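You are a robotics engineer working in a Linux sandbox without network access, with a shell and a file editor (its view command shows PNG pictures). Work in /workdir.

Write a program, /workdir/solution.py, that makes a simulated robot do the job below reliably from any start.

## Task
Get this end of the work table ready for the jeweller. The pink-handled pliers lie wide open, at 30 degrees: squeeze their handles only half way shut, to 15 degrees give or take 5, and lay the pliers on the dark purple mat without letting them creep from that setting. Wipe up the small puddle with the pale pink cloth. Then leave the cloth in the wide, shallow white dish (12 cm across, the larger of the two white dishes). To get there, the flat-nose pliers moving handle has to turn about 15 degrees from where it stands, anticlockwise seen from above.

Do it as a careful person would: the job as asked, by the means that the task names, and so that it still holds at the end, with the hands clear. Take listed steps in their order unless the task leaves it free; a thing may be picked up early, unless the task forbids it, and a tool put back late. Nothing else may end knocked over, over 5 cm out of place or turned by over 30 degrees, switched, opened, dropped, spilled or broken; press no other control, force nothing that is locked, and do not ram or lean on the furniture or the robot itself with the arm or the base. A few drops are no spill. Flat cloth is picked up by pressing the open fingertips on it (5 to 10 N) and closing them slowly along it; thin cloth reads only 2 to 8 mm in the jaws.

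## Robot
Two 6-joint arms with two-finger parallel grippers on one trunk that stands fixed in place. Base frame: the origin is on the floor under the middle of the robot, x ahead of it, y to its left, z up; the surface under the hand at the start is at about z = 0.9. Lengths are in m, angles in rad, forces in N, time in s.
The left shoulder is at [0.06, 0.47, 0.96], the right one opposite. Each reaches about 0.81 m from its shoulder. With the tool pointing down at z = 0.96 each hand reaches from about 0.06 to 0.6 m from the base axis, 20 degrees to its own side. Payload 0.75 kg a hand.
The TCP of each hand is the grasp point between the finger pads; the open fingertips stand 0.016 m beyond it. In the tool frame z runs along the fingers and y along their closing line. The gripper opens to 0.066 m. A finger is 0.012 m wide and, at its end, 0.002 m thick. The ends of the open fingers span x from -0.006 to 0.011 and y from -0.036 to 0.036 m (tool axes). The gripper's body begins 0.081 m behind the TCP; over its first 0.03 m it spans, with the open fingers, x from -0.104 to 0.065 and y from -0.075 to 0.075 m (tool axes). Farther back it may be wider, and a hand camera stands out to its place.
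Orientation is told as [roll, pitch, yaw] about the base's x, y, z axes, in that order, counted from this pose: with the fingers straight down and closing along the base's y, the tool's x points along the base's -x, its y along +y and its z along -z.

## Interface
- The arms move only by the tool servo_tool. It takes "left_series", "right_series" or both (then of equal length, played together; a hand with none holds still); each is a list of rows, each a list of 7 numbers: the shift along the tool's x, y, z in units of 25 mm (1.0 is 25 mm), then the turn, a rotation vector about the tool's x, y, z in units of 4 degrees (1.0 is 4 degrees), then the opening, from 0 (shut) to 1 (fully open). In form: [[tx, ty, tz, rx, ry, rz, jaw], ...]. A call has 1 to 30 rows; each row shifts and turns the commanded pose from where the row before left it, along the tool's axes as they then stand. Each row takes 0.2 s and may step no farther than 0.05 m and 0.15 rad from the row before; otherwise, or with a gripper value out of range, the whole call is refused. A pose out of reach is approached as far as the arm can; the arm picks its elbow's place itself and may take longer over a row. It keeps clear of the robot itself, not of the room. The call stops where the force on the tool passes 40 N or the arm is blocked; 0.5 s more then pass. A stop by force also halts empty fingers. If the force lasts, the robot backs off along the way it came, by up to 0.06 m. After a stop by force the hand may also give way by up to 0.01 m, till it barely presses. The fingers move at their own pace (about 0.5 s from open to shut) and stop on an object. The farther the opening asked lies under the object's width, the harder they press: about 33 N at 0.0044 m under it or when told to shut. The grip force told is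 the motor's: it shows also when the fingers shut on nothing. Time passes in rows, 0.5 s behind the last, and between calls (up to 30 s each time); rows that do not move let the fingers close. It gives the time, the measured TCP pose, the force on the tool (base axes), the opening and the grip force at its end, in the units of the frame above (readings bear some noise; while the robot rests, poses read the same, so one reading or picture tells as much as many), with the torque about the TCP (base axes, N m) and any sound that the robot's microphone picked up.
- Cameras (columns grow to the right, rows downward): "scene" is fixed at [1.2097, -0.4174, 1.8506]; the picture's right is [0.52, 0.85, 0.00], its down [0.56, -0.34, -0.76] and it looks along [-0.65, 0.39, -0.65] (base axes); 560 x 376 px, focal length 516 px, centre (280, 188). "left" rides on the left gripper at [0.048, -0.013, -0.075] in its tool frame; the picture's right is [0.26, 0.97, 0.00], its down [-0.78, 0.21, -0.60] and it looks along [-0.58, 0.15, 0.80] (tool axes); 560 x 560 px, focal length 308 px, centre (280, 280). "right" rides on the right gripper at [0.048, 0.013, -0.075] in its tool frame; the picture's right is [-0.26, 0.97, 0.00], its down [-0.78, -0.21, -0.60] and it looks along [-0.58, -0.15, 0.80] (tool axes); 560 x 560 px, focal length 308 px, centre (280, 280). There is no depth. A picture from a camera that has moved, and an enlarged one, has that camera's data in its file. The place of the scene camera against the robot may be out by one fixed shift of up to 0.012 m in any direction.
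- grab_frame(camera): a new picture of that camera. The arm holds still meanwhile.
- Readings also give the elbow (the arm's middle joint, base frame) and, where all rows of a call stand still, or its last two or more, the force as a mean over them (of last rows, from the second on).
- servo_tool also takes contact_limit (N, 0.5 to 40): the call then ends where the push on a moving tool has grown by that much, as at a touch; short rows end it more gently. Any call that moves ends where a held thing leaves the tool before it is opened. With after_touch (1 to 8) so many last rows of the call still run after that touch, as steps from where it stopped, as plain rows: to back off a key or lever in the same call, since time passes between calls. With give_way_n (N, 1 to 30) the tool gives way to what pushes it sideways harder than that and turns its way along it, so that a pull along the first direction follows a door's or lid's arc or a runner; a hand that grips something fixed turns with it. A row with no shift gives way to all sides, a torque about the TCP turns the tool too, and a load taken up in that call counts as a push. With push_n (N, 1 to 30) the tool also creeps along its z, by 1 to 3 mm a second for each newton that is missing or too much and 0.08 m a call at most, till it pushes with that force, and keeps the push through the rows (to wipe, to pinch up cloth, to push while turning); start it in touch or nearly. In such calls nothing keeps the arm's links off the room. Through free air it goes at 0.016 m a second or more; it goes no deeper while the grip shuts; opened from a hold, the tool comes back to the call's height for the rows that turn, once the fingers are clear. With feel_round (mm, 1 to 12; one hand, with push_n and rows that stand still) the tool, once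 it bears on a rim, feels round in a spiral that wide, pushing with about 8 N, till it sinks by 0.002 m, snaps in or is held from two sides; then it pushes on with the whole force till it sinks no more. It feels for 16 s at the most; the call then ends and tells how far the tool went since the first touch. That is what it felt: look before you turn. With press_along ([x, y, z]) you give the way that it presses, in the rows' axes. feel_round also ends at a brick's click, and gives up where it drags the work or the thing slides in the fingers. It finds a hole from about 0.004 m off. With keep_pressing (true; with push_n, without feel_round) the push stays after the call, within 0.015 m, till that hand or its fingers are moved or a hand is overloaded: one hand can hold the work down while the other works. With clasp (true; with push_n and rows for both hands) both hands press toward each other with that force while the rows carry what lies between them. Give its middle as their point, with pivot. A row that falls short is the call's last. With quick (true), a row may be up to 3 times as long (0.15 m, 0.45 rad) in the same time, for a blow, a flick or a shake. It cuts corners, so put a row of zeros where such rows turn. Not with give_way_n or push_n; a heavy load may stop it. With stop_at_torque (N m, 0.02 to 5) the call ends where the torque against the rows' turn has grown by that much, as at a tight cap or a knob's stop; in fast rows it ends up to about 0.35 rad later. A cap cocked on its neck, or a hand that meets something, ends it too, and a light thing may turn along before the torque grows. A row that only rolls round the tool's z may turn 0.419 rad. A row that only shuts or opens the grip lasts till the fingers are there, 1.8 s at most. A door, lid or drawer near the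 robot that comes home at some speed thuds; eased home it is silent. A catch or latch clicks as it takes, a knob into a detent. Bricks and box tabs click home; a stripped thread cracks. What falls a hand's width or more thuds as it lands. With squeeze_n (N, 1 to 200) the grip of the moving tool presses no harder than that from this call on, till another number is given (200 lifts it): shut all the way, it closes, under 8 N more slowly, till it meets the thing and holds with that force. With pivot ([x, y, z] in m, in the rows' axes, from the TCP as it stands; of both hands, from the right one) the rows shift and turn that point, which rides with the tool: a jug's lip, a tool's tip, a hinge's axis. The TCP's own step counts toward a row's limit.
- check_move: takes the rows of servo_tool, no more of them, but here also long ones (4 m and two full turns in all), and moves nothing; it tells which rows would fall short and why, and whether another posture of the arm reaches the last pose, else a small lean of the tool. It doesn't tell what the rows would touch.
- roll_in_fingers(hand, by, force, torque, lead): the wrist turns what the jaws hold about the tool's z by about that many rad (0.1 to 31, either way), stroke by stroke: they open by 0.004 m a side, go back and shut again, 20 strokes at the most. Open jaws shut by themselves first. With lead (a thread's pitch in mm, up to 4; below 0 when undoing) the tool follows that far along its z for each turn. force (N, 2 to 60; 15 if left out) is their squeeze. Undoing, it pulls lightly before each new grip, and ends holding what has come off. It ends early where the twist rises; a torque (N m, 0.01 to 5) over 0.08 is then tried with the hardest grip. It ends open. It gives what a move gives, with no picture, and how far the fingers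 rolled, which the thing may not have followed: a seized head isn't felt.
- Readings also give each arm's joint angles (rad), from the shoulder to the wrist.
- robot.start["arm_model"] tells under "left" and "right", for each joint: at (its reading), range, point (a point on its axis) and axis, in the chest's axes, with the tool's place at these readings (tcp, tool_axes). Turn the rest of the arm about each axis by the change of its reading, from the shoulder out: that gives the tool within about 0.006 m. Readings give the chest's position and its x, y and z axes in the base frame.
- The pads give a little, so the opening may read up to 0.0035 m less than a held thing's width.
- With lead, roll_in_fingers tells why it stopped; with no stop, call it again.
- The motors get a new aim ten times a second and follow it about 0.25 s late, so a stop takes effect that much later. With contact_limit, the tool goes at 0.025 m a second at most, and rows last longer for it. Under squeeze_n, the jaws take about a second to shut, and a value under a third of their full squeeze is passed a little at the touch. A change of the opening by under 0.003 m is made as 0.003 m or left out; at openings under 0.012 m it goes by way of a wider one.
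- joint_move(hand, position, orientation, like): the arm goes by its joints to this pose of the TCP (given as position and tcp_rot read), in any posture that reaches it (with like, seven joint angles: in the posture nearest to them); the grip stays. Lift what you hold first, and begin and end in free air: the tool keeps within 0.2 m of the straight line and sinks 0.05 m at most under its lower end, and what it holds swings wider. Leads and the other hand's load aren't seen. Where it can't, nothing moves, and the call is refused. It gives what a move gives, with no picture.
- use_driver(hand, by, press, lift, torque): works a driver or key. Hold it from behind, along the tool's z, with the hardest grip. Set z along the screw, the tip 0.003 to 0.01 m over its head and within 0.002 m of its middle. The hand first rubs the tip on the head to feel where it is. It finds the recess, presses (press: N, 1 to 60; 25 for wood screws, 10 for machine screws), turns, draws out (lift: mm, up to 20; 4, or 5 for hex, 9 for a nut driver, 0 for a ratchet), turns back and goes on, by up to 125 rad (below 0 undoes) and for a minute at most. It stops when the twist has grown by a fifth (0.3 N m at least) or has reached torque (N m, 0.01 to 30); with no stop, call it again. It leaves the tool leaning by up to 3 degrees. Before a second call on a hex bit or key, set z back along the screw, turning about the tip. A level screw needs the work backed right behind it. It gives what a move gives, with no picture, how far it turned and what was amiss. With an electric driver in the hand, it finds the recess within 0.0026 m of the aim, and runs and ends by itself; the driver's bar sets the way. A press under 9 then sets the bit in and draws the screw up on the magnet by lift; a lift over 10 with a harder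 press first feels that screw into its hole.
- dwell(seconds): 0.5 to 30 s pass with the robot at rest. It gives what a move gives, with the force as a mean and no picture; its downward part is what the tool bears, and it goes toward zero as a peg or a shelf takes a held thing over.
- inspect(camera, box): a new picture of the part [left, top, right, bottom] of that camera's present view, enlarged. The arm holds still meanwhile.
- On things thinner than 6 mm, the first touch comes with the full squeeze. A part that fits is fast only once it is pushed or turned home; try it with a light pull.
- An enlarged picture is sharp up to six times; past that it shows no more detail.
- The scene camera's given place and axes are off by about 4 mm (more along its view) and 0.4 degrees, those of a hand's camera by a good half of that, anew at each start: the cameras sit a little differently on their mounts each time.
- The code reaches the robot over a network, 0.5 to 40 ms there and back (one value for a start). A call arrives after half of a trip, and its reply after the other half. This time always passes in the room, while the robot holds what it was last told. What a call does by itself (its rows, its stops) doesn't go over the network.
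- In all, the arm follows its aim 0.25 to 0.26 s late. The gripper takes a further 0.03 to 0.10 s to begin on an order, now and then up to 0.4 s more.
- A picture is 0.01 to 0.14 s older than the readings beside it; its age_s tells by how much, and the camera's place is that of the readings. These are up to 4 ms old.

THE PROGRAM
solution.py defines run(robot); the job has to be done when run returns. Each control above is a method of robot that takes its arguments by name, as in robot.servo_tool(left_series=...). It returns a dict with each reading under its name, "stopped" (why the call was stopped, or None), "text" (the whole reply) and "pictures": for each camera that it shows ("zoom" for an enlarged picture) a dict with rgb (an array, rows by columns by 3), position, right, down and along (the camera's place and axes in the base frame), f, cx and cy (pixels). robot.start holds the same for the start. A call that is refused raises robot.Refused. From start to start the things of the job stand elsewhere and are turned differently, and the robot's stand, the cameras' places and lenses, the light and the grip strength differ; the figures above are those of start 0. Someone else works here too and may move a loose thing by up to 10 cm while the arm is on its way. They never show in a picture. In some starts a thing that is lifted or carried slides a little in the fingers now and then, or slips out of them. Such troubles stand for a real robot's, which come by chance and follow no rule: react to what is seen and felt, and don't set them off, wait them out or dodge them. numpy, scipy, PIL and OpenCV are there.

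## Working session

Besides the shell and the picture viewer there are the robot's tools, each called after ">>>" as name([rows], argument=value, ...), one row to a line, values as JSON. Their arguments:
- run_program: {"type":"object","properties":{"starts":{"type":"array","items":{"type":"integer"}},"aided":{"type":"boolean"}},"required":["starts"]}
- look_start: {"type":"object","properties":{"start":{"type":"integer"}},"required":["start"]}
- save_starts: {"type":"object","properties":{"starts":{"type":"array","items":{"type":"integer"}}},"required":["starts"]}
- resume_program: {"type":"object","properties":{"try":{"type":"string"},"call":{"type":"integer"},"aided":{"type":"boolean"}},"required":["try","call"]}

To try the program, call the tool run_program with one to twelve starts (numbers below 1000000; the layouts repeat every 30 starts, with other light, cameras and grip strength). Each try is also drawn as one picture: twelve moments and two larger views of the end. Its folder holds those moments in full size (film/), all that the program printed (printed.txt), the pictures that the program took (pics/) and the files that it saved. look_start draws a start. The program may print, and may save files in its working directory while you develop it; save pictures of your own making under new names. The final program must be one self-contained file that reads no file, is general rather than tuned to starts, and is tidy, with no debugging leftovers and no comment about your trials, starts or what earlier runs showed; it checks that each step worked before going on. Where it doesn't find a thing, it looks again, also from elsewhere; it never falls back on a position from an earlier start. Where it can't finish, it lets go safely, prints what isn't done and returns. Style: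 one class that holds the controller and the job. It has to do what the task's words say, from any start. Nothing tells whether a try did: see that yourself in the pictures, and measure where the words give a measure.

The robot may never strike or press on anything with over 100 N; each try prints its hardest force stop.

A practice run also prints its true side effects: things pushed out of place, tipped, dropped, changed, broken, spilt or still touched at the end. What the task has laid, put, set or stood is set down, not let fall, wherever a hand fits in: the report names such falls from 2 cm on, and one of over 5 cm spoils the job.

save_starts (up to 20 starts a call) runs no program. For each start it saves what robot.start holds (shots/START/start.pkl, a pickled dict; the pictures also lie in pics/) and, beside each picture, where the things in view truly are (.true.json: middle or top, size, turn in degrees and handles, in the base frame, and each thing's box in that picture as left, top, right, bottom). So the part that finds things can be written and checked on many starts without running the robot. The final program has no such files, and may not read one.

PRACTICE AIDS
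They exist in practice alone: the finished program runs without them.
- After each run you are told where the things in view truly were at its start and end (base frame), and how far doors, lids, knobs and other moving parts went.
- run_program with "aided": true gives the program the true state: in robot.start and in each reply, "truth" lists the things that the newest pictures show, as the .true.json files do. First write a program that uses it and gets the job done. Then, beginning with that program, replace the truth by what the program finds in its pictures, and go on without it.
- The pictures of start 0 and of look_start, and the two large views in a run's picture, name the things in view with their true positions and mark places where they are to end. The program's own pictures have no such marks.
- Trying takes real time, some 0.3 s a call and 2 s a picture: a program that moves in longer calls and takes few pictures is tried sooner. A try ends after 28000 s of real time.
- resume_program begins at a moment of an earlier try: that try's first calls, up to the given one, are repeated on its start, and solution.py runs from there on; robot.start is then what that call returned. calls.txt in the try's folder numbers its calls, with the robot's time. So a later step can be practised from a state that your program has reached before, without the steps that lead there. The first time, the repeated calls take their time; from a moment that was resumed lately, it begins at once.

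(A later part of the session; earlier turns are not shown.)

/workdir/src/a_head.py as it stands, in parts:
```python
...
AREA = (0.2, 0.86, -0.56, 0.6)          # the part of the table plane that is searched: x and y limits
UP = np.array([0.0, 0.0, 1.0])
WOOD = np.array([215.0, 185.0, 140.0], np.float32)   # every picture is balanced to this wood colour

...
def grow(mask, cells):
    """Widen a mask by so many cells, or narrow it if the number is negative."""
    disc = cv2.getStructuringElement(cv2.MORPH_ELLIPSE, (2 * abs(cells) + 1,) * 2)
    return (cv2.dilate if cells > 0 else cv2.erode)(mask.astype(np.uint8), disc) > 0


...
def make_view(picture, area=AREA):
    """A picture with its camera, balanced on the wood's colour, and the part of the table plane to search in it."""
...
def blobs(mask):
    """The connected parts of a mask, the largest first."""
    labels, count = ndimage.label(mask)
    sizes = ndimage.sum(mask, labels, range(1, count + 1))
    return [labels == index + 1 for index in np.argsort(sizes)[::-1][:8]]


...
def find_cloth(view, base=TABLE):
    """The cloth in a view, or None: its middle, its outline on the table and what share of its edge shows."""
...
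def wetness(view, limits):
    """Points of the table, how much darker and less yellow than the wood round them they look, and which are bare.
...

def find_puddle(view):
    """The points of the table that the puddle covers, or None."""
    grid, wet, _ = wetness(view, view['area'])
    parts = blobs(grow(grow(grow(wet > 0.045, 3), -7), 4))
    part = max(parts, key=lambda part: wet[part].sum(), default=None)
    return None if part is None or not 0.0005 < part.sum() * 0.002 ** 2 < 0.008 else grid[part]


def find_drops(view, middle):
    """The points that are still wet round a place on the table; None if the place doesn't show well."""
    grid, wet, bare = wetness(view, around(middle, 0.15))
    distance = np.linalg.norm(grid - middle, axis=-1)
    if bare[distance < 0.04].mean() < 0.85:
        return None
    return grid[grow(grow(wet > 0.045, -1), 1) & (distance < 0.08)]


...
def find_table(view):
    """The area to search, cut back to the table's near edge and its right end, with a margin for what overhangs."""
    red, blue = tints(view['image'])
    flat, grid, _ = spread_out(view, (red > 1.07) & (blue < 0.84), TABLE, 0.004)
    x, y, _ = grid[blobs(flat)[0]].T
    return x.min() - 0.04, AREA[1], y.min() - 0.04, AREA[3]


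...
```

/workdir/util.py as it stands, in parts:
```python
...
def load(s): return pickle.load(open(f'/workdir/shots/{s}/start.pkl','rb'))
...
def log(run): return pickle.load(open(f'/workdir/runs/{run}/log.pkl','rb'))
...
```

```bash
cd /workdir && cat src/b_core.py
```

```text
class Job:
    """The controller and the job."""

    def __init__(self, robot):
        self.robot = robot
        self.state = dict(robot.start)
        self.command = {hand: self.reading(hand) for hand in HANDS}
        self.jaw = {hand: min(OPENING, self.state[hand + '_gripper_width']) for hand in HANDS}
        self.error = {hand: (np.eye(3), np.zeros(3)) for hand in HANDS}     # true pose against the reading
        self.located = set()
        self.mount = {}
        self.area = AREA
        self.map = [make_view(robot.start['pictures']['scene'])]
        self.obstacles = np.zeros((0, 4))
        self.pliers = self.mat = self.cloth = self.puddle = self.dish = None
        self.shoulder, self.links = {}, {}
        for hand in HANDS:
            model = robot.start['arm_model'][hand]
            points = np.array([model['point'][1], model['point'][3], model['point'][5], model['tcp']])
            self.shoulder[hand] = np.array(self.state['chest position']) + points[0]
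            self.links[hand] = np.linalg.norm(np.diff(points, axis=0), axis=1)

    # ---- readings and motion

    def note(self, reply):
        self.state.update(reply)
        return reply

    def reading(self, hand):
        return (np.array(self.state[hand + '_position']),
                Rotation.from_euler('xyz', self.state[hand + '_tcp_rot']).as_matrix() @ DOWN)

    def width(self, hand):
        return self.state[hand + '_gripper_width']

    def pose(self, hand):
        """Where the hand truly is, in the map's frame."""
        (position, axes), (rotation, shift) = self.reading(hand), self.error[hand]
        return position + shift, rotation @ axes

    def for_motors(self, hand, position, axes):
        rotation, shift = self.error[hand]
        return position - shift, rotation.T @ axes

    def outward(self, hand, position):
        return bearing(position - self.shoulder[hand])

    def between(self, hand, start, end, step):
        """Poses on a straight way whose turn stays within the wrist's range."""
        swings, yaws = [], []
        for position, axes in (start, end):
            swing, yaw = swing_and_yaw(axes)
            outward = self.outward(hand, position - self.links[hand][2] * axes[:, 2])
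            swings.append(swing)
            yaws.append(outward + wrap(yaw - outward))
        angle = abs(yaws[1] - yaws[0]) + np.linalg.norm(swings[1] - swings[0])
        count = int(max(1, np.ceil(np.linalg.norm(end[0] - start[0]) / step), np.ceil(angle / min(0.14, 5 * step))))
        return [(start[0] + (end[0] - start[0]) * t,
                 turn(swings[0] + (swings[1] - swings[0]) * t) @ turn((yaws[0] + (yaws[1] - yaws[0]) * t) * UP) @ DOWN)
                for t in np.arange(1, count + 1) / count]

    def play(self, hand, poses, jaws=None, **options):
        """Command these poses (as the motors count them) one row each; gives why it stopped, if it did."""
        jaws = [self.jaw[hand]] * len(poses) if jaws is None else jaws
        for first in range(0, len(poses), 30):
            rows = []
            for (position, axes), jaw in zip(poses[first:first + 30], jaws[first:first + 30]):
                last, last_axes = self.command[hand]
                rows.append([*(last_axes.T @ (position - last) / 0.025).tolist(),
                             *(np.degrees(rotvec(last_axes.T @ axes)) / 4).tolist(),
                             float(np.clip(jaw / OPENING, 0, 1))])
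                self.command[hand], self.jaw[hand] = (position, axes), jaw
            stopped = self.note(self.robot.servo_tool(**{hand + '_series': rows}, **options))['stopped']
            astray = np.linalg.norm(self.command[hand][0] - self.reading(hand)[0]) > 0.03
            if stopped or astray or 'push_n' in options:
                self.command[hand] = self.reading(hand)
            if stopped:
                return stopped
        return None

    def go(self, hand, position, axes, step=0.03, **options):
        return self.play(hand, self.between(hand, self.command[hand], self.for_motors(hand, position, axes), step),
                         **options)

    def nudge(self, hand, shift, rotation=np.eye(3), step=0.02, **options):
        """Move the command by so much, whatever the arm's lag."""
        position, axes = self.command[hand]
        return self.play(hand, self.between(hand, (position, axes), (position + shift, rotation @ axes), step),
                         **options)

    def settle(self, hand, position, axes, within=0.0015):
        """Work off what the soft joints leave of a move."""
        for _ in range(4):
            now, now_axes = self.pose(hand)
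            shift, rotation = position - now, rotvec(axes @ now_axes.T)
            if np.linalg.norm(shift * [1, 1, 0.25]) < within and np.linalg.norm(rotation) < 10 * within:
                return
            self.nudge(hand, shift * [0.9, 0.9, 0.7], turn(0.8 * rotation))

    def set_jaw(self, hand, opening, rows=1, **options):
        jaws = list(np.linspace(self.jaw[hand], opening, rows + 1)[1:])
        return self.play(hand, [self.command[hand]] * rows, jaws, **options)

    def press(self, hand, force, rows):
        return self.play(hand, [self.command[hand]] * rows, push_n=force)

    # ---- planning

    def arm_balls(self, hand, position, axes):
        """Balls that hold the arm at a pose (as the motors count it), its stretch, and the wrist's bend and twist."""
        upper, fore, tool = self.links[hand]
        shoulder, wrist = self.shoulder[hand], position - tool * axes[:, 2]
        stretch = np.linalg.norm(wrist - shoulder)
        along = (wrist - shoulder) / stretch
        foot = (upper ** 2 - fore ** 2 + stretch ** 2) / (2 * stretch)
        elbow = shoulder + foot * along + np.sqrt(max(upper ** 2 - foot ** 2, 0)) * unit(UP - along * along[2])
        forearm = unit(wrist - elbow)
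        hinge = np.cross(forearm, axes[:, 2])
        links = np.vstack([np.linspace(shoulder, elbow, 5), np.linspace(elbow, wrist, 8)])
        balls = np.vstack([np.c_[links, np.full(len(links), 0.045)],
                           np.c_[position + HAND_BALLS[:, :3] @ axes.T, HAND_BALLS[:, 3]]])
        return balls, stretch, np.arccos(forearm @ axes[:, 2]), np.arctan2(hinge @ axes[:, 0], hinge @ axes[:, 1])

    def clearance(self, hand, balls):
        """The gap between an arm and the tall things on the table."""
        if not len(self.obstacles):
            return 1.0
        gaps = np.linalg.norm(balls[:, None, :3] + self.error[hand][1] - self.obstacles[:, :3], axis=2)
        return float((gaps - balls[:, 3:] - self.obstacles[:, 3]).min())

    def strain(self, hand, position, axes):
        """How awkward a true pose is for an arm; infinite where it can't or mustn't go."""
        position, axes = self.for_motors(hand, position, axes)
        balls, stretch, bend, twist = self.arm_balls(hand, position, axes)
        gap = self.clearance(hand, balls)
        yaw = wrap(swing_and_yaw(axes)[1] - self.outward(hand, balls[12, :3]))
        if (not 0.2 < stretch <= STRETCH or not 0.35 < bend < 2.1 or max(abs(twist), abs(yaw)) > 2.95 or gap < 0.02
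                or (balls[13:, 2] - balls[13:, 3]).min() < TABLE + 0.012):
            return np.inf
        return 12 * max(0.0, stretch - 0.565) + 12 * max(0.0, 0.06 - gap) + max(0.0, abs(twist) - 2.8)

    def within_reach(self, hand, position, axes):
        """The position, drawn toward the shoulder as far as the arm's length asks."""
        inward = -heading(self.outward(hand, position))
        for _ in range(60):
            if self.arm_balls(hand, *self.for_motors(hand, position, axes))[1] <= STRETCH - 0.003:
                break
            position = position + 0.003 * inward
        return position

    def stance(self, hand, points, grip=TIP * UP, most=40, yaw=None):
        """The cost and the tool axes with which a point of the tool gets to all these points most easily."""
        outward = self.outward(hand, np.mean(points, 0))
        best = np.inf, None
        for lean in np.radians(np.arange(0, most + 1, 4)):
            for side in np.radians([0, 15, -15, 30, -30, 45, -45, 65, -65]):
                for twist in ([0] if yaw is None else [0, 0.25, -0.25]):
                    cost = lean + 0.1 * abs(side) + abs(twist)
                    axes = aim(outward + side if yaw is None else yaw + twist, lean, outward + side)
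                    for point in points:
                        if cost < best[0]:
                            cost += self.strain(hand, point - axes @ grip, axes) / len(points)
                    if cost < best[0]:
                        best = cost, axes
        return best

    def tucked(self, hand, outward, height=0.2):
        return at_height(self.shoulder[hand] + 0.22 * heading(outward), TABLE + height), aim(outward)

    def travel(self, hand, position, axes, step=0.035):
        """Go to a pose in free air, by the shortest of several ways that passes no tall thing."""
        start, goal = self.command[hand], self.for_motors(hand, position, axes)
        near, far = (self.tucked(hand, self.outward(hand, p - self.links[hand][2] * a[:, 2])) for p, a in (start, goal))
        middle = at_height((start[0] + goal[0]) / 2, max(start[0][2], goal[0][2]))
        detours = [[(self.within_reach(hand, middle + reach * heading(angle), a), a)] for reach in (0.0, 0.05, 0.1)
                   for angle in np.arange(8 if reach else 1) * np.pi / 4 for a in (goal[1], start[1])]
        least = min(self.clearance(hand, self.arm_balls(hand, *pose)[0]) for pose in (start, goal))
        for allowed in (min(0.035, least - 0.003), min(0.015, least - 0.003)):
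            for stops in [[], [near], [far], [near, far]] if self.holds_nothing(hand) else [[]] + detours + [[near, far]]:
                way = [start] + stops + [goal]
                poses = [pose for a, b in zip(way, way[1:]) for pose in self.between(hand, a, b, step)]
                if all(self.clearance(hand, self.arm_balls(hand, *pose)[0]) >= allowed for pose in poses):
                    self.log('travel', hand, len(stops), 'gap', round(min(self.clearance(hand, self.arm_balls(hand, *pose)[0]) for pose in poses) * 1000))
                    return self.play(hand, poses)
        raise RuntimeError(f'there is no clear way for the {hand} hand')

    def holds_nothing(self, hand):
        return self.jaw[hand] > 0 or self.width(hand) < 0.0008

    def park(self, hand):
        """Draw an arm in to where it hides least of the table from the scene camera."""
        camera = self.map[0]['position']
        rays = unit(plane_grid((0.3, 0.7, -0.35, 0.45), 0.04, TABLE).reshape(-1, 3) - camera)
        options = []
        for away in np.radians([10, 25, 40, 55, -5]):
            pose = self.tucked(hand, away * np.sign(self.shoulder[hand][1]))
            balls = self.arm_balls(hand, *pose)[0]
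            gaps = np.linalg.norm(np.cross(balls[:, None, :3] - camera, rays), axis=2)
            options.append(((gaps < balls[:, 3:] + 0.01).any(0).sum(), pose))
        position, axes = min(options, key=lambda option: option[0])[1]
        if np.linalg.norm(self.command[hand][0] - position) > 0.02:
            self.rise(hand, 0.08)
            if not len(self.obstacles):
                self.play(hand, self.between(hand, self.command[hand],
                                             self.tucked(hand, self.outward(hand, self.command[hand][0])), 0.035))
            rotation, shift = self.error[hand]
            self.travel(hand, position + shift, rotation @ axes)

    def rise(self, hand, height):
        """Draw the hand up till its TCP is about so high over the table."""
        position, axes = self.pose(hand)
        if position[2] < TABLE + height - 0.01:
            goal = at_height(position, TABLE + height + 0.01)
            self.go(hand, self.within_reach(hand, goal, axes), axes, step=0.015)

    def touch_down(self, hand, surface, force=3.0):
        """Let the hand sink till it bears on a surface at this height; tells whether it got there."""
        for _ in range(5):
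            position, axes = self.pose(hand)
            gap = position[2] - TIP - surface
            self.play(hand, [self.command[hand]] * int(np.clip(3 + gap / 0.0013, 4, 30)), push_n=force,
                      press_along=(self.command[hand][1].T @ -UP).tolist())
            sunk = position[2] - self.pose(hand)[0][2]
            self.log('touch: gap', round(gap * 1000, 1), 'sunk', round(sunk * 1000, 1), self.state[hand + '_ft_force'])
            if sunk < 0.0008 and gap < 0.02:
                return gap < 0.005
        return self.pose(hand)[0][2] - TIP - surface < 0.005

    # ---- pictures

    def scene_view(self, point=None, reach=0.1):
        """A new picture from the scene camera, enlarged round a point if one is given."""
        if point is None:
            return make_view(self.note(self.robot.grab_frame(camera='scene'))['pictures']['scene'], self.area)
        whole = self.map[0]
        corners = project(whole, [point + [a * reach, b * reach, 0] for a in (-1, 1) for b in (-1, 1)])[0]
        size = np.array(whole['image'].shape[1::-1])
        low = np.clip(corners.min(0), 0, size - 40)
        high = np.clip(corners.max(0), low + 40, size)
        reply = self.note(self.robot.inspect(camera='scene', box=[int(v) for v in (*low, *high)]))
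        return make_view(reply['pictures']['zoom'], self.area)

    def hand_view(self, hand):
        """A new picture from a hand's camera, posed by the readings and the known errors."""
        view = make_view(self.note(self.robot.grab_frame(camera=hand))['pictures'][hand], self.area)
        position, axes = self.reading(hand)
        view.update(position=axes.T @ (view['position'] - position), axes=axes.T @ view['axes'])
        if hand not in self.mount and self.width(hand) > 0.04:
            shift = mount_error(view, self.width(hand))
            if shift is not None:
                self.mount[hand] = shift
        position, axes = self.pose(hand)
        return dict(view, position=position + axes @ (view['position'] + self.mount.get(hand, 0.0)),
                    axes=axes @ view['axes'])

    def correct(self, hand, view, better):
        """Take the better pose of a hand's camera as a measure of that hand's error."""
        position, axes = self.pose(hand)
        rotation = better['axes'] @ view['axes'].T
        read_position, read_axes = self.reading(hand)
        self.error[hand] = (rotation @ axes @ read_axes.T,
                            better['position'] + rotation @ (position - view['position']) - read_position)

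    def look(self, hand):
        """A hand's picture, matched to the map where that gives a sure match."""
        view = self.hand_view(hand)
        height = view['position'][2] - TABLE
        ahead = onto_plane(view, view['centre'] * [1, 0.7], TABLE)
        self.map[2:] = self.map[2:][-2:] + [self.scene_view(at_height(ahead, TABLE), min(0.04 + height, 0.25))]
        better, likeness = match_to_map(view, self.map, 0.02 if hand in self.located else 0.056)
        self.log('look', hand, round(likeness, 2), np.degrees(rotvec(better['axes'] @ view['axes'].T)), (better['position'] - view['position']) * 1000)
        if likeness < 0.62:
            return view
        self.correct(hand, view, better)
        self.located.add(hand)
        return better

    def viewpoint(self, hand, point, distance, yaw=None):
        """A pose, at about this yaw if one is given, whose camera sees a point over and between the fingertips."""
        for farther in (0.0, 0.05, 0.12):
            sight = np.array([0.035 - 0.4 * (distance + farther), 0, distance + farther])
            axes = self.stance(hand, [point], sight, 48, yaw)[1]
            if axes is not None:
                return point - axes @ sight, axes
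        raise RuntimeError(f'the {hand} hand cannot get a view of {np.round(point[:2], 2)}')

    def nearer_hand(self, point):
        return min(HANDS, key=lambda hand: np.linalg.norm(point[:3] - self.shoulder[hand]))

    def views(self, near):
        """Ever more pictures: from the scene camera, then with the free arms out of its way, then from their hands."""
        free = [hand for hand in HANDS if self.holds_nothing(hand)]
        for moved in ([], free):
            for hand in moved:
                self.park(hand)
            if near is not None:
                yield self.scene_view(at_height(near, TABLE), 0.17)
            yield self.scene_view()
        points = [[x, y, TABLE] for x in (0.4, 0.56) for y in (-0.28, -0.1, 0.08, 0.26)]
        for point in np.array(points if near is None else [at_height(near, TABLE)] + points):
            hand = self.nearer_hand(point)
            if hand in free:
                self.park(other(hand))
                self.set_jaw(hand, OPENING)
                self.rise(hand, 0.08)
                self.travel(hand, *self.viewpoint(hand, point, 0.2))
                yield self.look(hand)

    def seek(self, name, finder, near=None):
        for view in self.views(near):
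            found = finder(view)
            if found is not None:
                return found
        raise RuntimeError(f'the {name} cannot be found')
```

```bash
cd /workdir && cat src/c_pliers.py src/e_job.py src/dev.py exp.py mk.sh util.py
```

```text
    # ---- the pliers

    def surface_under(self, pliers):
        on_mat = self.mat is not None and inside_mat(self.mat, pliers_middle(pliers)) > 0
        return self.mat[2] if on_mat else TABLE

    def see_pliers(self, hand, matched=True):
        """Find the pliers in a hand's picture; their size in it also tells the hand's height."""
        view = self.look(hand) if matched else self.hand_view(hand)
        surface = self.surface_under(self.pliers)
        found = find_pliers(view, surface, np.r_[self.pliers[:2], surface + PLIERS_HALF_HEIGHT, self.pliers[3:]])
        if found is None or found['overlap'] < 0.85:
            anew = find_pliers(view, surface)
            if anew is not None and (found is None or anew['overlap'] > found['overlap']):
                found = anew
        self.log('   pliers', found and (found['pose'] * [1000, 1000, 1000, 57.3, 57.3], round(found['scale'], 3), round(found['overlap'], 2), round(found['shown'], 2)))
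        if found is None:
            return False
        self.pliers = found['pose']
        if found['shown'] > 0.5:
            pivot = self.pliers[:3]
            self.correct(hand, view, dict(view, position=pivot + (view['position'] - pivot) * found['scale']))
        return True

    def view_pliers(self, hand, axes=None):
        """Bring a hand's camera over the pliers and look, following them if they have been moved."""
        for _ in range(3):
            middle = self.pliers[:3] + 0.04 * heading(self.pliers[3])
            position, axes = self.viewpoint(hand, middle, 0.085, axes)
            if self.travel(hand, position, axes) or not self.see_pliers(hand):
                return False
            if np.linalg.norm(self.pliers[:3] + 0.04 * heading(self.pliers[3]) - middle) < 0.025:
                return True
        return True

    def plan_setting(self, hand, pliers):
        """The pose that has the fingertips outside the grips (inside, if these are too far shut), or None."""
        closing = pliers[4] > HALF_SHUT
        spot = pliers[:3] + (0.026 if closing else 0.046) * heading(pliers[3])
        options = []
        for skew in np.radians([0, 4, -4, 8, -8, 12, -12]):
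            for pitch in np.radians(np.arange(-18, 19, 3)):
                axes = aim(pliers[3] + np.pi + skew, pitch, pliers[3] + skew)
                position = spot - axes @ PAD_EDGE
                cost = self.strain(hand, position + 0.012 * UP, axes) + abs(pitch) + 2 * abs(skew)
                options.append((cost, position, axes))
        best = min(options, key=lambda option: option[0])
        return None if best[0] == np.inf else best[1:]

    def plan_grip(self, hand, pliers, places):
        """A grip on one handle from which the pliers can be set down at one of the places (middle, bearing, cost).
        Gives the pose for the grip and the place."""
        options = []
        for line in grip_lines(pliers):
            spot, along = (line[1] + line[2]) / 2, bearing(line[2] - line[1])
            for flip in (np.pi, 0.0):
                for pitch in np.radians(np.arange(-36, 37, 4)):
                    for roll in np.radians([0, 4, -4, 8, -8]):
                        axes = turn(roll * heading(along)) @ aim(along + flip, pitch, along)
                        position = spot - axes @ PAD
                        cost = self.strain(hand, position + 0.012 * UP, axes) + abs(pitch) + 3 * abs(roll)
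                        options.append((cost + 0.3 * (flip == 0), position, axes))
        plans = []
        for cost, position, axes in sorted(options, key=lambda option: option[0])[:40]:
            for place in places:
                moved, moved_axes = self.carried(pliers, place, position, axes)
                plans.append((cost + place[2] + self.strain(hand, moved + 0.02 * UP, moved_axes)
                              + 0.05 * abs(wrap(place[1] - pliers[3])), position, axes, place))
        best = min(plans, key=lambda plan: plan[0])
        return None if best[0] == np.inf else best[1:]

    @staticmethod
    def carried(pliers, place, position, axes):
        """Where a hand that holds the pliers at this pose stands once they lie at the place."""
        rotation = turn((place[1] - pliers[3]) * UP)
        return (place[0] + PLIERS_HALF_HEIGHT * UP + rotation @ (position - pliers_middle(pliers)), rotation @ axes)

    def close_in(self, hand, plan, opening):
        """Bring the fingertips down at the pliers, planning anew at each look; gives the last plan or None."""
        step = plan()
        if step is None:
            return None
        self.set_jaw(hand, OPENING)
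        if not self.view_pliers(hand, step[1]):
            return None
        for height in (0.035, 0.035, 0.035, 0.016, 0.016, 0.016):
            step = plan()
            if step is None:
                return None
            goal, axes = step[0] + height * UP, step[1]
            position, now = self.pose(hand)
            aside = np.linalg.norm((position - goal)[:2]), np.linalg.norm(rotvec(axes @ now.T))
            if height > 0.02 and aside[0] < 0.012 and aside[1] < 0.1 and position[2] < goal[2] + 0.02:
                continue
            if height < 0.02 and aside[0] < 0.003 and aside[1] < 0.05 and position[2] < goal[2] + 0.008:
                break
            if aside[0] > 0.03 or aside[1] > 0.3:
                self.rise(hand, 0.06)
                self.travel(hand, self.within_reach(hand, at_height(goal, TABLE + 0.07), axes), axes)
            goal = self.within_reach(hand, goal, axes)
            self.go(hand, goal, axes, step=0.015)
            self.settle(hand, goal, axes, 0.0015 if height < 0.02 else 0.004)
            show(self, hand, 'close_in')
            if not self.see_pliers(hand, matched=height > 0.02):
                return None
        step = plan()
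        if step is None or np.linalg.norm((self.pose(hand)[0] - step[0])[:2]) > 0.012:
            return None
        self.settle(hand, at_height(step[0], self.pose(hand)[0][2]), step[1])
        self.set_jaw(hand, opening)
        landed = self.touch_down(hand, self.surface_under(self.pliers))
        show(self, hand, f'landed {landed}')
        return step if landed else None

    def set_opening(self, hand):
        """Work the handles to half shut: squeeze them, or spread them if they have gone too far."""
        way = 1 if self.pliers[4] > HALF_SHUT else -1
        if self.close_in(hand, lambda: self.plan_setting(hand, self.pliers), OPENING if way > 0 else 0.012) is None:
            return
        first, slack = None, 0.0
        for _ in range(7):
            if not self.see_pliers(hand, matched=False):
                break
            opening = self.pliers[4]
            first = opening if first is None else first
            left = way * (opening - HALF_SHUT)
            if left < np.radians(1.8):
                break
            position, axes = self.pose(hand)
            along = (position + axes @ PAD_EDGE - self.pliers[:3]) @ heading(self.pliers[3])
            touching = way * (first - opening) > np.radians(1.5)
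            if touching:
                slack = self.width(hand) - span_across_grips(opening, along, way)
            goal = HALF_SHUT if touching else HALF_SHUT + way * min(left, np.radians(7))
            target = span_across_grips(goal, along, way) + slack
            if not touching:
                target = way * min(way * target, way * self.width(hand) - 0.0032)
            elif way * (self.width(hand) - target) < 0.0032:
                self.set_jaw(hand, self.width(hand) + way * 0.0045)
            self.log('   along', round(along * 1000, 1), 'slack', round(slack * 1000, 1), 'target', round(target * 1000, 1))
            self.set_jaw(hand, float(np.clip(target, 0.012, OPENING)))
            show(self, hand, 'squeezed')
        self.set_jaw(hand, OPENING if way > 0 else 0.012)

    def carry_pliers(self, hand, places):
        """Take the pliers by one handle, which leaves their joint unloaded, and set them down at one of the places."""
        step = self.close_in(hand, lambda: self.plan_grip(hand, self.pliers, places()), 0.032)
        if step is None:
            return
        place = step[2]
        self.set_jaw(hand, 0.016)
        self.set_jaw(hand, 0.0, squeeze_n=200)
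        show(self, hand, 'gripped')
        if 0.004 < self.width(hand) < 0.013:
            position, axes = self.pose(hand)
            goal, goal_axes = self.carried(self.pliers, place, at_height(step[0], position[2]), axes)
            dropped = self.go(hand, self.within_reach(hand, position + 0.04 * UP, axes), axes, step=0.008)
            show(self, hand, 'lifted')
            self.hand_view(hand); self.scene_view(self.pliers[:3], 0.1)
            dropped = dropped or self.go(hand, goal + 0.035 * UP, goal_axes, step=0.015)
            show(self, hand, 'over')
            if not dropped and self.width(hand) > 0.004:
                self.go(hand, goal + 0.016 * UP, goal_axes, step=0.008)
                self.settle(hand, goal + 0.016 * UP, goal_axes, 0.002)
                show(self, hand, 'low')
                self.touch_down(hand, place[0][2])
                show(self, hand, 'set')
                self.pliers = np.r_[place[0] - 0.022 * heading(place[1]) + PLIERS_HALF_HEIGHT * UP,
                                    place[1], self.pliers[4]]
        self.set_jaw(hand, 0.028)
        show(self, hand, 'open')

    def places_on_mat(self):
        return [(self.mat[:3], self.mat[3] + half + off, 2 * abs(off))
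                for half in (0, np.pi) for off in (0, 0.15, -0.15, 0.3, -0.3)]

    # ---- the job

    def survey(self):
        """Draw the arms in, map the table and find the press, which the arms have to keep clear of."""
        self.area = find_table(self.map[0])
        for hand in HANDS:
            self.park(hand)
            self.set_jaw(hand, OPENING)
        self.map = [self.scene_view()]
        self.map.append(self.scene_view(np.array([0.47, 0.0, TABLE]), 0.26))
        press = find_press(self.map[0])
        for outward in (-0.25, -0.55, 0.05):
            if press is None:
                position, _ = self.tucked('left', outward, 0.24)
                self.travel('left', position, aim(outward, 0.2, outward))
                press = find_press(self.look('left'))
        if press is None:
            raise RuntimeError('the press, which stands in the way of the left arm, cannot be found')
        self.obstacles = np.vstack([np.linspace(*rod, 10) for rod in PRESS_RODS]) + np.r_[press, 0]
        self.log('press', press * 1000)
        self.park('left')


import pickle as _pk
np.set_printoptions(precision=1, suppress=True, linewidth=200)
_LOG = []
_TXT = open('dev.txt', 'w')
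def _log(self, *a):
    print(f"[{self.state['time_s']:.0f}s #{len(_LOG)}]", *a, file=_TXT, flush=True)
Job.log = _log
class _Rec:
    def __init__(s, r): s.r = r; s.start = r.start; s.Refused = r.Refused; _LOG.append(('start', {}, dict(r.start)))
    def __getattr__(s, n):
        def f(**k):
            rep = getattr(s.r, n)(**k); _LOG.append((n, k, rep))
            if rep.get('stopped'): print('      STOP', len(_LOG) - 1, n, rep['stopped'], file=_TXT, flush=True)
            return rep
        return f
def T(job, name, key='centre'):
    for n, k, rep in reversed(_LOG):
        for o in rep.get('truth', []):
            if o['name'] == name and key in o: return o
def show(job, h, tag=''):
    p, R = job.pose(h); sw, yaw = swing_and_yaw(R); s = job.state
    m = T(job, 'flat-nose pliers moving handle'); b = T(job, 'flat-nose pliers')
    job.log(tag, 'p', p * 1000, 'swing', np.degrees(sw[:2]), 'yaw %.1f' % np.degrees(yaw), 'F', s[h + '_ft_force'], 'w %.1f g %.1f' % (job.width(h) * 1000, s[h + '_grip_force']),
            '' if m is None or b is None else f"TRUE piv {m['pivot']} open {m['now']} yaw {b['yaw']} tilt {b['tilt']}")
def pl(p): return 'None' if p is None else f"{p[0] * [1000, 1000, 1000, 57.3, 57.3]} q={p[1]:.2f}"
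def _ckpt(self, name):
    self.log('CKPT', name, 'call', len(_LOG) - 1)
    _pk.dump({k: v for k, v in self.__dict__.items() if k != 'robot'}, open(f'ckpt_{name}.pkl', 'wb'))
Job.ckpt = _ckpt
def resumed(robot, run, name):
    j = Job(robot); st = dict(robot.start)
    j.__dict__.update(_pk.load(open(f'/workdir/runs/{run}/ckpt_{name}.pkl', 'rb'))); j.state.update(st)
    return j
def C(j):
    c = T(j, 'polishing cloth')
    return {k: c[k] for k in c if k not in ('name', 'box', 'corners')}
def run(robot):
    try:
        main(_Rec(robot))
    finally:
        _pk.dump(_LOG, open('log.pkl', 'wb'))
def main(robot):
    j = Job(robot)
    j.survey()
    c = j.seek('cloth', find_cloth)['middle']
    p = c + [0.105, -0.085, 0]
    j.scene_view(p, 0.17); j.scene_view(p, 0.09)
    j.travel('left', j.tucked('left', -0.25, 0.24)[0], aim(-0.25, 0.2, -0.25)); q = find_press(j.look('left')); j.log('press by hand', None if q is None else q * 1000)
    j.park('left')
    j.travel('right', *j.viewpoint('right', p, 0.15)); j.look('right')
cd /workdir; cat src/a_head.py src/b_core.py src/c_pliers.py $( [ -f src/d_cloth.py ] && echo src/d_cloth.py ) $( [ -f src/e_job.py ] && echo src/e_job.py ) src/dev.py exp.py > solution.py; python3 -m py_compile solution.py
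import pickle, json, numpy as np, cv2
def load(s): return pickle.load(open(f'/workdir/shots/{s}/start.pkl','rb'))
def truth(s,cam='scene'): return json.load(open(f'/workdir/shots/{s}/pics/000_{cam}.true.json'))['things']
def save(name,rgb): cv2.imwrite('/workdir/v/'+name, cv2.cvtColor(np.ascontiguousarray(rgb),cv2.COLOR_RGB2BGR))
def grid(ims,n):
    h=max(i.shape[0] for i in ims); w=max(i.shape[1] for i in ims)
    rows=(len(ims)+n-1)//n
    out=np.zeros((rows*h,n*w,3),np.uint8)
    for k,i in enumerate(ims):
        out[(k//n)*h:(k//n)*h+i.shape[0],(k%n)*w:(k%n)*w+i.shape[1]]=i
    return out
def proj(pic, P):
    d = np.asarray(P, float) - pic['position']
    z = d @ pic['along']
    return np.stack([pic['cx'] + pic['f'] * (d @ pic['right']) / z, pic['cy'] + pic['f'] * (d @ pic['down']) / z], -1)
def rect(pic, c, ang, half, res, z):
    n=int(2*half/res)
    a=(np.arange(n)+0.5)*res-half
    U,V=np.meshgrid(a,-a)
    P=np.stack([c[0]+U*np.cos(ang)-V*np.sin(ang), c[1]+U*np.sin(ang)+V*np.cos(ang), np.full_like(U,z)],-1)
    q=proj(pic,P).astype(np.float32)-0.5
    return cv2.remap(pic['rgb'],q[...,0],q[...,1],cv2.INTER_LINEAR)
def log(run): return pickle.load(open(f'/workdir/runs/{run}/log.pkl','rb'))
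def sheet(run, name='a.png', n=4, w=400, sel=None, first=0, last=10**9):
    L=log(run); ims=[]
    for i,(m,k,r) in enumerate(L):
        if m in('grab_frame','inspect') and first<=i<=last and (sel is None or sel(i,m,k)):
            p=list(r['pictures'].values())[-1]['rgb']
            s=w/max(p.shape[:2]); p=cv2.resize(p,None,fx=s,fy=s,interpolation=cv2.INTER_AREA).copy()
            cv2.putText(p,str(i),(4,18),0,0.6,(255,0,0),2); ims.append(p)
    save(name,grid(ims,n))
```

View /workdir/start0/pics/000_scene.png

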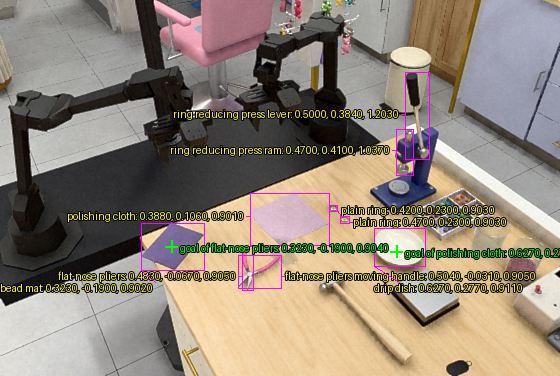

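```bash
cd /workdir && cat t13.py t14.py t17.py t18.py exp_pliers.py && ls runs | tail -50 && nproc && free -g
```

```text
from util import log,load,truth,save,grid as ggrid
import time,sys
exec(open('src/a_head.py').read())
np.set_printoptions(precision=3,suppress=True,linewidth=200)
cam=sys.argv[1]
def d(a,b): return None if a is None else np.round((a[:2]-np.array(b)[:2])*1000).astype(int).tolist()
tt=np.zeros(4)
for s in range(50):
    P=load(s)['pictures']; area=find_table(make_view(P['scene'])); v=make_view(P[cam],area); T={o['name']:o for o in truth(s)}
    t0=time.time(); m=find_mat(v); t=T['bead mat']; t1=time.time()
    c=find_cloth(v); t2=time.time(); di=find_dish(v); t3=time.time()
    C=np.array(T['polishing cloth']['centre'])
    print(s,'mat',d(m,t.get('centre') or t['top']),None if m is None else round((np.degrees(m[3])-t['yaw']+90)%180-90),'cloth',c and (d(c['middle'],C),round(float(c['shown']),2),round(float(c['height']),3)),'dish',d(di,T['drip dish'].get('centre') or T['drip dish']['top']),end=' ')
    p=find_press(v); t4=time.time(); print(None if p is None else d(p,C+[0.082,0.304,0]),np.round(area,2) if cam=='scene' else '')
    tt+=np.diff([t0,t1,t2,t3,t4])
print(tt/50)
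from util import log,load,truth,save,grid as ggrid
import time,sys
exec(open('src/a_head.py').read()+open('src/b_core.py').read())
np.set_printoptions(precision=3,suppress=True,linewidth=200)
Job.log=lambda s,*a: print(*a[2:],end=' ')
class R: pass
def mk(s):
    r=R(); r.start=load(s); j=Job(r); T={o['name']:o for o in truth(s)}
    C=np.array(T['polishing cloth']['centre']); C[2]=TABLE
    balls=np.vstack([np.linspace(*rod,10) for rod in PRESS_RODS]); j.obstacles=balls+np.r_[C+[0.082,0.304,0],0]
    def play(hand,poses,*a,**k): j.command[hand]=poses[-1]
    j.play=play
    return j,T,C
def desc(j,h,c,a,pts,grip=TIP*UP):
    if a is None: return 'NONE'
    sw,yaw=swing_and_yaw(a)
    return f"c={c:.2f} lean {np.degrees(np.linalg.norm(sw)):.0f} side {np.degrees(wrap(yaw-j.outward(h,np.mean(pts,0)))):.0f} gap {min(j.clearance(h,j.arm_balls(h,p-a@grip,a)[0]) for p in pts)*1000:.0f}"
if __name__=='__main__':
  for s in range(30):
    j,T,C=mk(s); D=np.array(T['drip dish'].get('centre') or T['drip dish']['top']); D[2]=0.904
    t0=time.time()
    pts=[D+0.03*UP,D+0.125*UP]; c,a=j.stance('left',pts,most=60); t1=time.time()-t0
    P=C+[0.105,-0.085,0]; wp=[P+0.025*heading(k) for k in np.arange(4)*np.pi/2]
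    cl,al=j.stance('left',wp); cr,ar=j.stance('right',wp)
    pl,apl=j.stance('left',[C,C+0.1*UP]); pr,apr=j.stance('right',[C,C+0.1*UP])
    print(s,np.round(C[:2],2),'dish',desc(j,'left',c,a,pts),f'| wipe L {cl:.2f} R {cr:.2f} | pinch L {pl:.2f} R {pr:.2f} |',end=' ')
    j.jaw['left']=0; j.state['left_gripper_width']=0.002
    if a is not None:
        j.command['left']=(C+0.14*UP,apl)
        try: j.travel('left',pts[1]-a@(TIP*UP),a)
        except RuntimeError as e: print(e,end='')
    print(f'{t1:.1f}s')
from util import log,load,truth,save,grid as ggrid
import pickle,time
exec(open('src/a_head.py').read())
np.set_printoptions(precision=0,suppress=True,linewidth=200)
def rep(p,C): return None if p is None else (((p.mean(0)-C)[:2]*1000).round().astype(int).tolist(),round(len(p)*0.04))
data=pickle.load(open('pud.pkl','rb'))
for s,(C,z1,z2,right) in data.items():
    area=find_table(make_view(load(s)['pictures']['scene']))
    L=log(f'014_start{s}'); big=[r['pictures']['zoom'] for n,k,r in L if n=='inspect'][0]
    print(s,[rep(find_puddle(make_view(p,area)),C) for p in (big,z1,z2,right)], [rep(find_drops(make_view(p,area),C+[0.105,-0.085,0]),C) for p in (z1,z2)], rep(find_drops(make_view(z1,area),C+[0.19,-0.03,0]),C))
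for s in range(50):
    P=load(s)['pictures']['scene']; area=find_table(make_view(P)); v=make_view(P,area); C=find_cloth(v)['middle']
    print(s,rep(find_puddle(v),C),(find_room(v,np.array([[.06,.47,.96],[.06,-.47,.96]]))[:2]*1000),end='\n' if s%3==2 else ' | ')
L=log('012_start15')
for i in (3,10):
    v=make_view(L[i][2]['pictures']['zoom']); print(rep(find_drops(v,np.array([0.485,0.03,TABLE])),np.zeros(3)))
L=log('013_start15')
for i in (3,6,8,10,13,15):
    v=make_view(list(L[i][2]['pictures'].values())[-1]); d=find_dish(v); c=find_cloth(v,0.904); print(i,None if d is None else (d*1000,cloth_in_dish(v,d)),c and (c['middle']*1000,round(c['height'],3)))
from util import log,load,truth,save,grid as ggrid
exec(open('src/a_head.py').read())
ims=[]
def both(v,area,tag):
    g,wet,bare=wetness(v,area); im=from_above(v,g)[0]
    w=np.clip(60+wet*1600,0,255); w=cv2.merge([w*bare+40*~bare,w*bare,w*bare]).astype(np.uint8)
    o=np.vstack([np.clip(im,0,255).astype(np.uint8)[::-1,::-1],w[::-1,::-1]]).copy(); cv2.putText(o,str(tag),(4,16),0,0.6,(255,0,0),2); return o
A=(0.22,0.8,-0.4,0.5)
for s in (0,1,10,12,15,21,43,38):
    P=load(s)['pictures']['scene']; area=find_table(make_view(P)); ims.append(both(make_view(P,area),A,s))
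save('a.png',ggrid(ims,4))
def main(robot):
    j = Job(robot); h = 'right'
    j.map = [make_view(robot.start['pictures']['scene'])]
    p = find_pliers(j.map[0])['pose']
    j.travel('left', *j.tucked('left', -1.0))
    j.map.append(j.scene_view(at_height(p, TABLE) + [-0.03, 0.04, 0], 0.24))
    j.map.append(j.scene_view(at_height(p, TABLE) + 0.03 * heading(p[3]), 0.12))
    f = find_pliers(j.map[-1]); j.pliers = f['pose']; j.log(f)
    c = j.pliers[:3]; shift = (j.map[0]['position'] - c) * (f['scale'] - 1)
    j.map = [shifted(v, np.zeros(3), shift) for v in j.map]
    j.mat = find_mat(j.map[0]); j.log('mat', j.mat * [1000, 1000, 1000, 57.3])
    j.set_opening(h)
    j.rise(h, 0.06)
    j.carry_pliers(h, j.places_on_mat)
    j.rise(h, 0.06)
    j.set_jaw(h, OPENING)
    j.view_pliers(h, j.pose(h)[1]); show(j, h, 'end')
003_start4
004_start20
004_start5
006_start1
006_start12
006_start22
006_start26
007_start5
008_start15
008_start5
009_start15
010_start15
011_start15
012_start15
013_start15
014_start1
014_start12
014_start22
014_start31
014_start34
014_start39
014_start40
014_start47
014_start7
014_start9
2
               total        used        free      shared  buff/cache   available
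Mem:               3           0           3           0           0           3
Swap:              0           0           0
```

```bash
cd /workdir && sed -i 's/cv2.merge(\[w\*bare+40\*~bare,w\*bare,w\*bare\])/np.dstack([w*bare+40*~bare,w*bare,w*bare])/' t18.py && python3 t18.py
```

```text
(no output)
```

View /workdir/v/a.png

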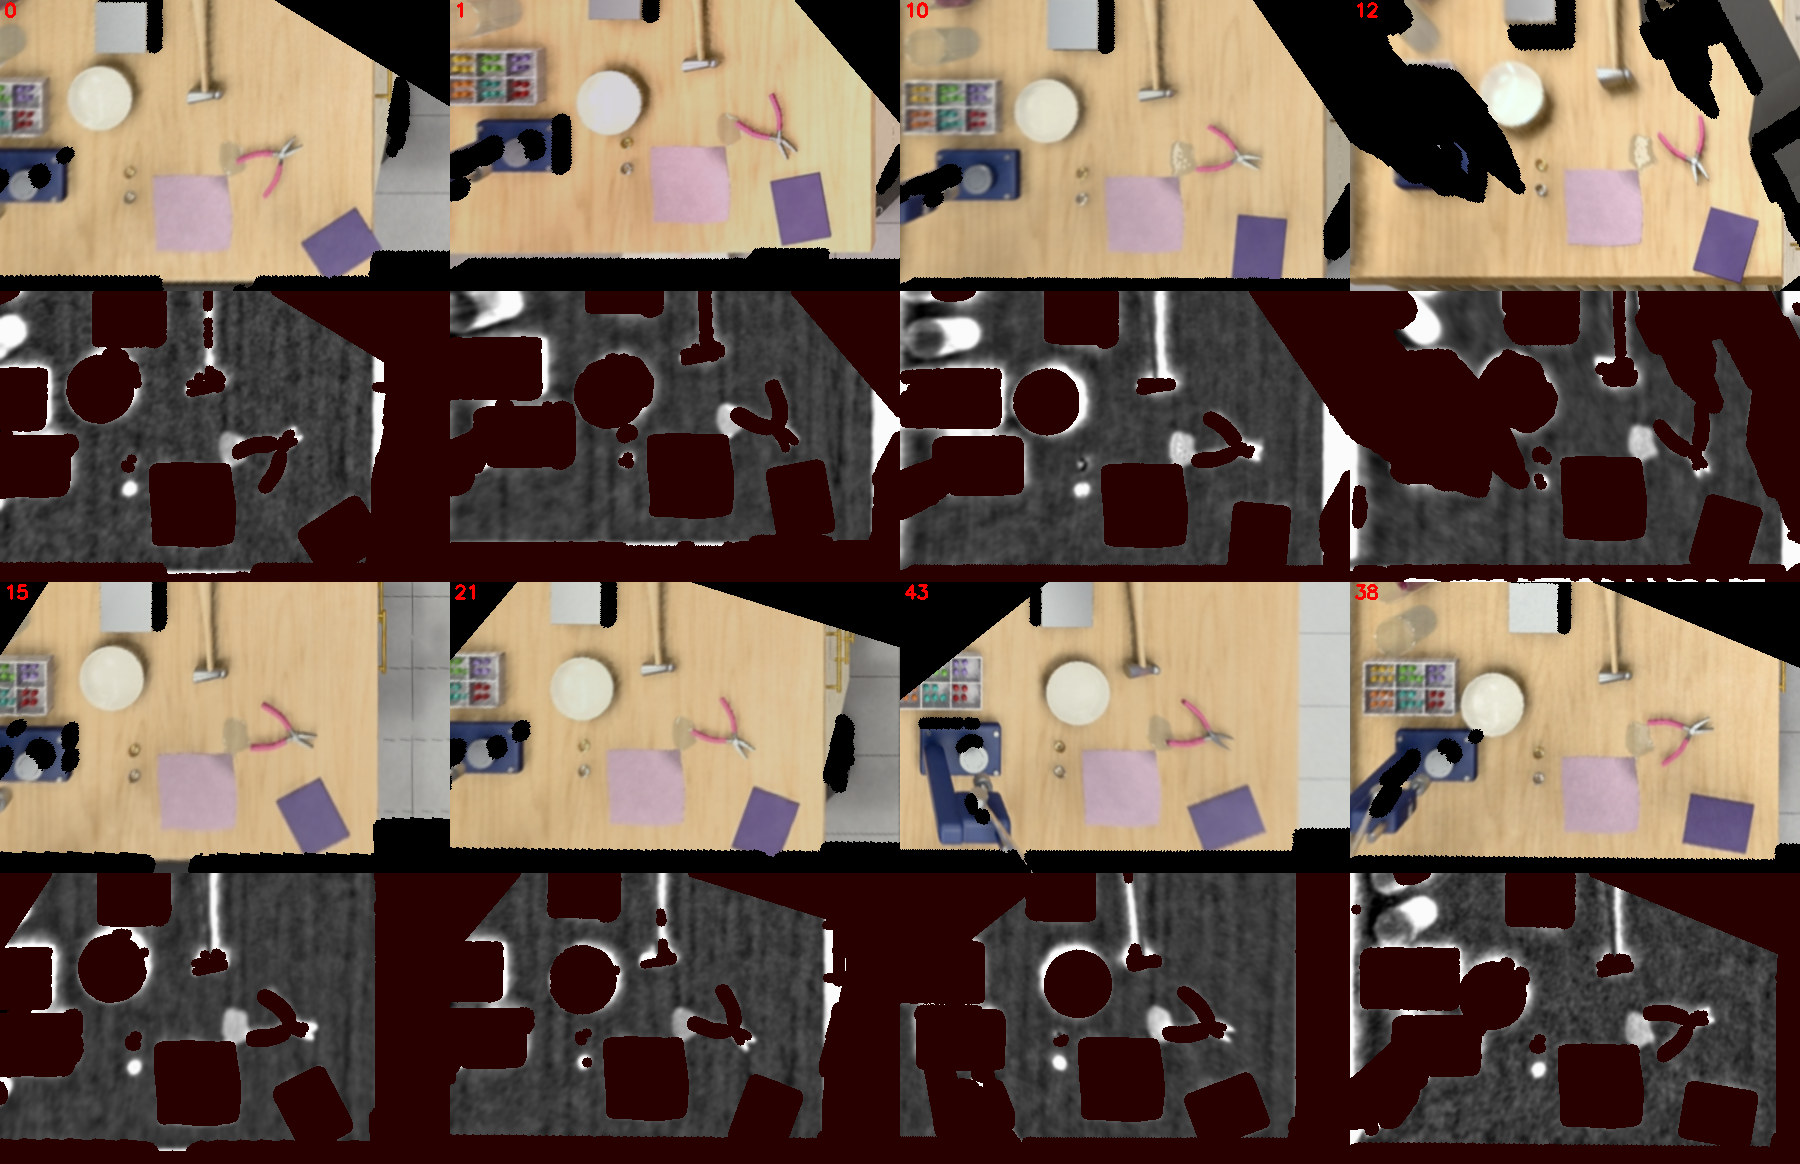

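```bash
cd /workdir && python3 - <<'EOF'
import re
s=open('src/a_head.py').read()
old=s[s.index('def find_puddle(view):'):s.index('def find_drops(view, middle):')]
new='''def find_puddle(view):
    """The points of the table that the puddle covers, or None. Unlike a shadow, it has dry wood round most of it."""
    near, far, right, left = view['area']
    grid, wet, bare = wetness(view, (near + 0.05, min(far, REACH[0]), right + 0.05, min(left, REACH[1])))
    best, points = 0.45, None
    for part in blobs(grow(grow(grow(wet > 0.045, 3), -8), 5)):
        dry = (bare & (wet < 0.03))[grow(part, 7) & ~grow(part, 3)].mean()
        area = part.sum() * 0.002 ** 2
        score = dry * min(1.0, area / 0.001) * (area < 0.008) * (wet[part] > 0.045).mean()
        DBG.append((np.round(grid[part].mean(0)[:2], 2), round(area * 1e4), round(dry, 2), round(score, 2)))
        if score > best:
            best, points = score, grid[part]
    return points


'''
s=s.replace(old,new)
s=s.replace("UP = np.array([0.0, 0.0, 1.0])\n","REACH = (0.7, 0.36)                     # no hand can work on the table beyond this x or y\nUP = np.array([0.0, 0.0, 1.0])\n",1)
open('src/a_head.py','w').write(s)
EOF
cat > t19.py <<'EOF'
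from util import log,load,truth,save,grid as ggrid
import pickle,time
exec(open('src/a_head.py').read())
DBG=[]
np.set_printoptions(precision=2,suppress=True,linewidth=200)
def rep(v,C):
    DBG.clear(); p=find_puddle(v)
    return (None if p is None else ((p.mean(0)-C)[:2]*1000).round().astype(int).tolist(), [(float(d[3]) if np.linalg.norm(d[0]-C[:2]-[.11,-.075])<.035 else f'X{d[3]}') for d in DBG])
data=pickle.load(open('pud.pkl','rb'))
for s,(C,z1,z2,right) in data.items():
    area=find_table(make_view(load(s)['pictures']['scene']))
    L=log(f'014_start{s}'); big=[r['pictures']['zoom'] for n,k,r in L if n=='inspect'][0]
    print(s,*[rep(make_view(p,area),C) for p in (big,z1,z2,right)])
for s in range(50):
    P=load(s)['pictures']['scene']; area=find_table(make_view(P)); v=make_view(P,area); C=find_cloth(v)['middle']
    print(s,rep(v,C),end='\n' if s%3==2 else ' | ')
EOF
python3 t19.py
```

```text
1 ([104, -60], [0.65]) ([104, -60], [0.65]) ([106, -59], [0.58]) ([100, -66], [0.63])
12 ([109, -91], [0.75, 'X0.0', 'X0.0', 'X0.13']) ([109, -91], [0.75]) ([109, -91], [0.75]) ([103, -66], [0.66])
22 ([113, -79], [0.77]) ([113, -79], [0.76]) ([113, -79], [0.77]) ([116, -70], [0.74])
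31 ([102, -84], [0.66]) ([102, -84], [0.66]) ([102, -84], [0.67]) ([100, -72], [0.55])
34 ([101, -65], [0.84]) ([101, -65], [0.82]) ([101, -64], [0.83]) ([114, -70], [0.82])
39 ([118, -67], [0.78]) ([118, -67], [0.78]) ([118, -67], [0.79]) ([120, -67], [0.75])
40 ([108, -70], [0.76, 'X0.18']) ([108, -70], [0.75]) ([108, -70], [0.75]) ([113, -77], [0.75, 'X0.08'])
47 ([116, -75], [0.76, 'X0.34', 'X0.11']) ([117, -75], [0.75, 'X0.13']) ([116, -75], [0.74]) ([106, -76], [0.75])
7 ([24, 135], [0.6, 'X0.66']) ([108, -58], [0.62]) ([108, -57], [0.61]) ([119, -81], [0.59, 'X0.26'])
9 ([116, -93], [0.75, 'X0.45']) ([116, -93], [0.75]) ([116, -93], [0.75]) ([117, -68], [0.67])
0 ([32, 124], [0.55, 'X0.81', 'X0.29', 'X0.11']) | 1 ([109, -72], [0.63]) | 2 ([112, -77], [0.8, 'X0.54', 'X0.69'])
3 ([111, -76], [0.72]) | 4 ([110, -78], [0.82, 'X0.75']) | 5 ([33, 125], [0.74, 'X0.08', 'X0.76'])
6 ([118, -70], [0.61, 'X0.08', 'X0.03']) | 7 ([115, -69], [0.59]) | 8 ([111, -75], [0.74, 'X0.74'])
9 ([110, -75], [0.73, 'X0.36', 'X0.68']) | 10 ([31, 124], [0.74, 'X0.57', 'X0.87', 'X0.23', 'X0.2', 'X0.04', 'X0.14']) | 11 ([114, -77], [0.75])
12 ([111, -77], [0.76, 'X0.0', 'X0.0', 'X0.0', 'X0.0', 'X0.06', 'X0.0']) | 13 ([31, 124], [0.65, 'X0.76']) | 14 ([111, -75], [0.71, 'X0.15'])
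15 ([32, 125], [0.72, 'X0.77', 'X0.17', 'X0.08', 'X0.05']) | 16 ([111, -76], [0.73]) | 17 ([114, -75], [0.76])
18 ([115, -77], [0.8]) | 19 ([111, -74], [0.75, 'X0.74', 'X0.05', 'X0.07']) | 20 ([113, -74], [0.73, 'X0.48', 'X0.34', 'X0.26'])
21 ([109, -72], [0.67, 'X0.53', 'X0.49', 'X0.41', 'X0.33']) | 22 ([111, -76], [0.76, 'X0.72']) | 23 ([114, -75], [0.73, 'X0.24', 'X0.04'])
24 ([112, -78], [0.65, 'X0.33']) | 25 ([222, 288], [0.86, 'X0.89', 'X0.66', 'X0.89']) | 26 ([112, -76], [0.71, 'X0.09'])
27 ([33, 123], [0.64, 'X0.36', 'X0.77']) | 28 ([110, -76], [0.82, 'X0.35']) | 29 ([115, -77], [0.74, 'X0.31', 'X0.22'])
30 ([29, 124], [0.54, 'X0.43', 'X0.76', 'X0.51', 'X0.27', 'X0.28']) | 31 ([112, -73], [0.66]) | 32 ([110, -79], [0.76, 'X0.76'])
33 ([32, 124], [0.63, 'X0.31', 'X0.78']) | 34 ([112, -74], [0.84]) | 35 ([113, -75], [0.74, 'X0.23'])
36 ([121, -70], [0.65, 'X0.29', 'X0.05']) | 37 ([119, -76], [0.62, 'X0.43']) | 38 ([33, 124], [0.74, 'X0.76', 'X0.04', 'X0.15', 'X0.18'])
39 ([112, -76], [0.77]) | 40 ([89, -73], [0.75, 'X0.65', 'X0.16']) | 41 ([112, -76], [0.83])
42 ([114, -73], [0.78]) | 43 ([34, 124], [0.66, 'X0.8']) | 44 ([111, -77], [0.72, 'X0.72'])
45 ([31, 125], [0.75, 'X0.0', 'X0.77']) | 46 ([111, -76], [0.7]) | 47 ([112, -75], [0.74, 'X0.73', 'X0.18'])
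48 ([112, -76], [0.83]) | 49 ([32, 123], [0.73, 'X0.74', 'X0.05']) | 
```

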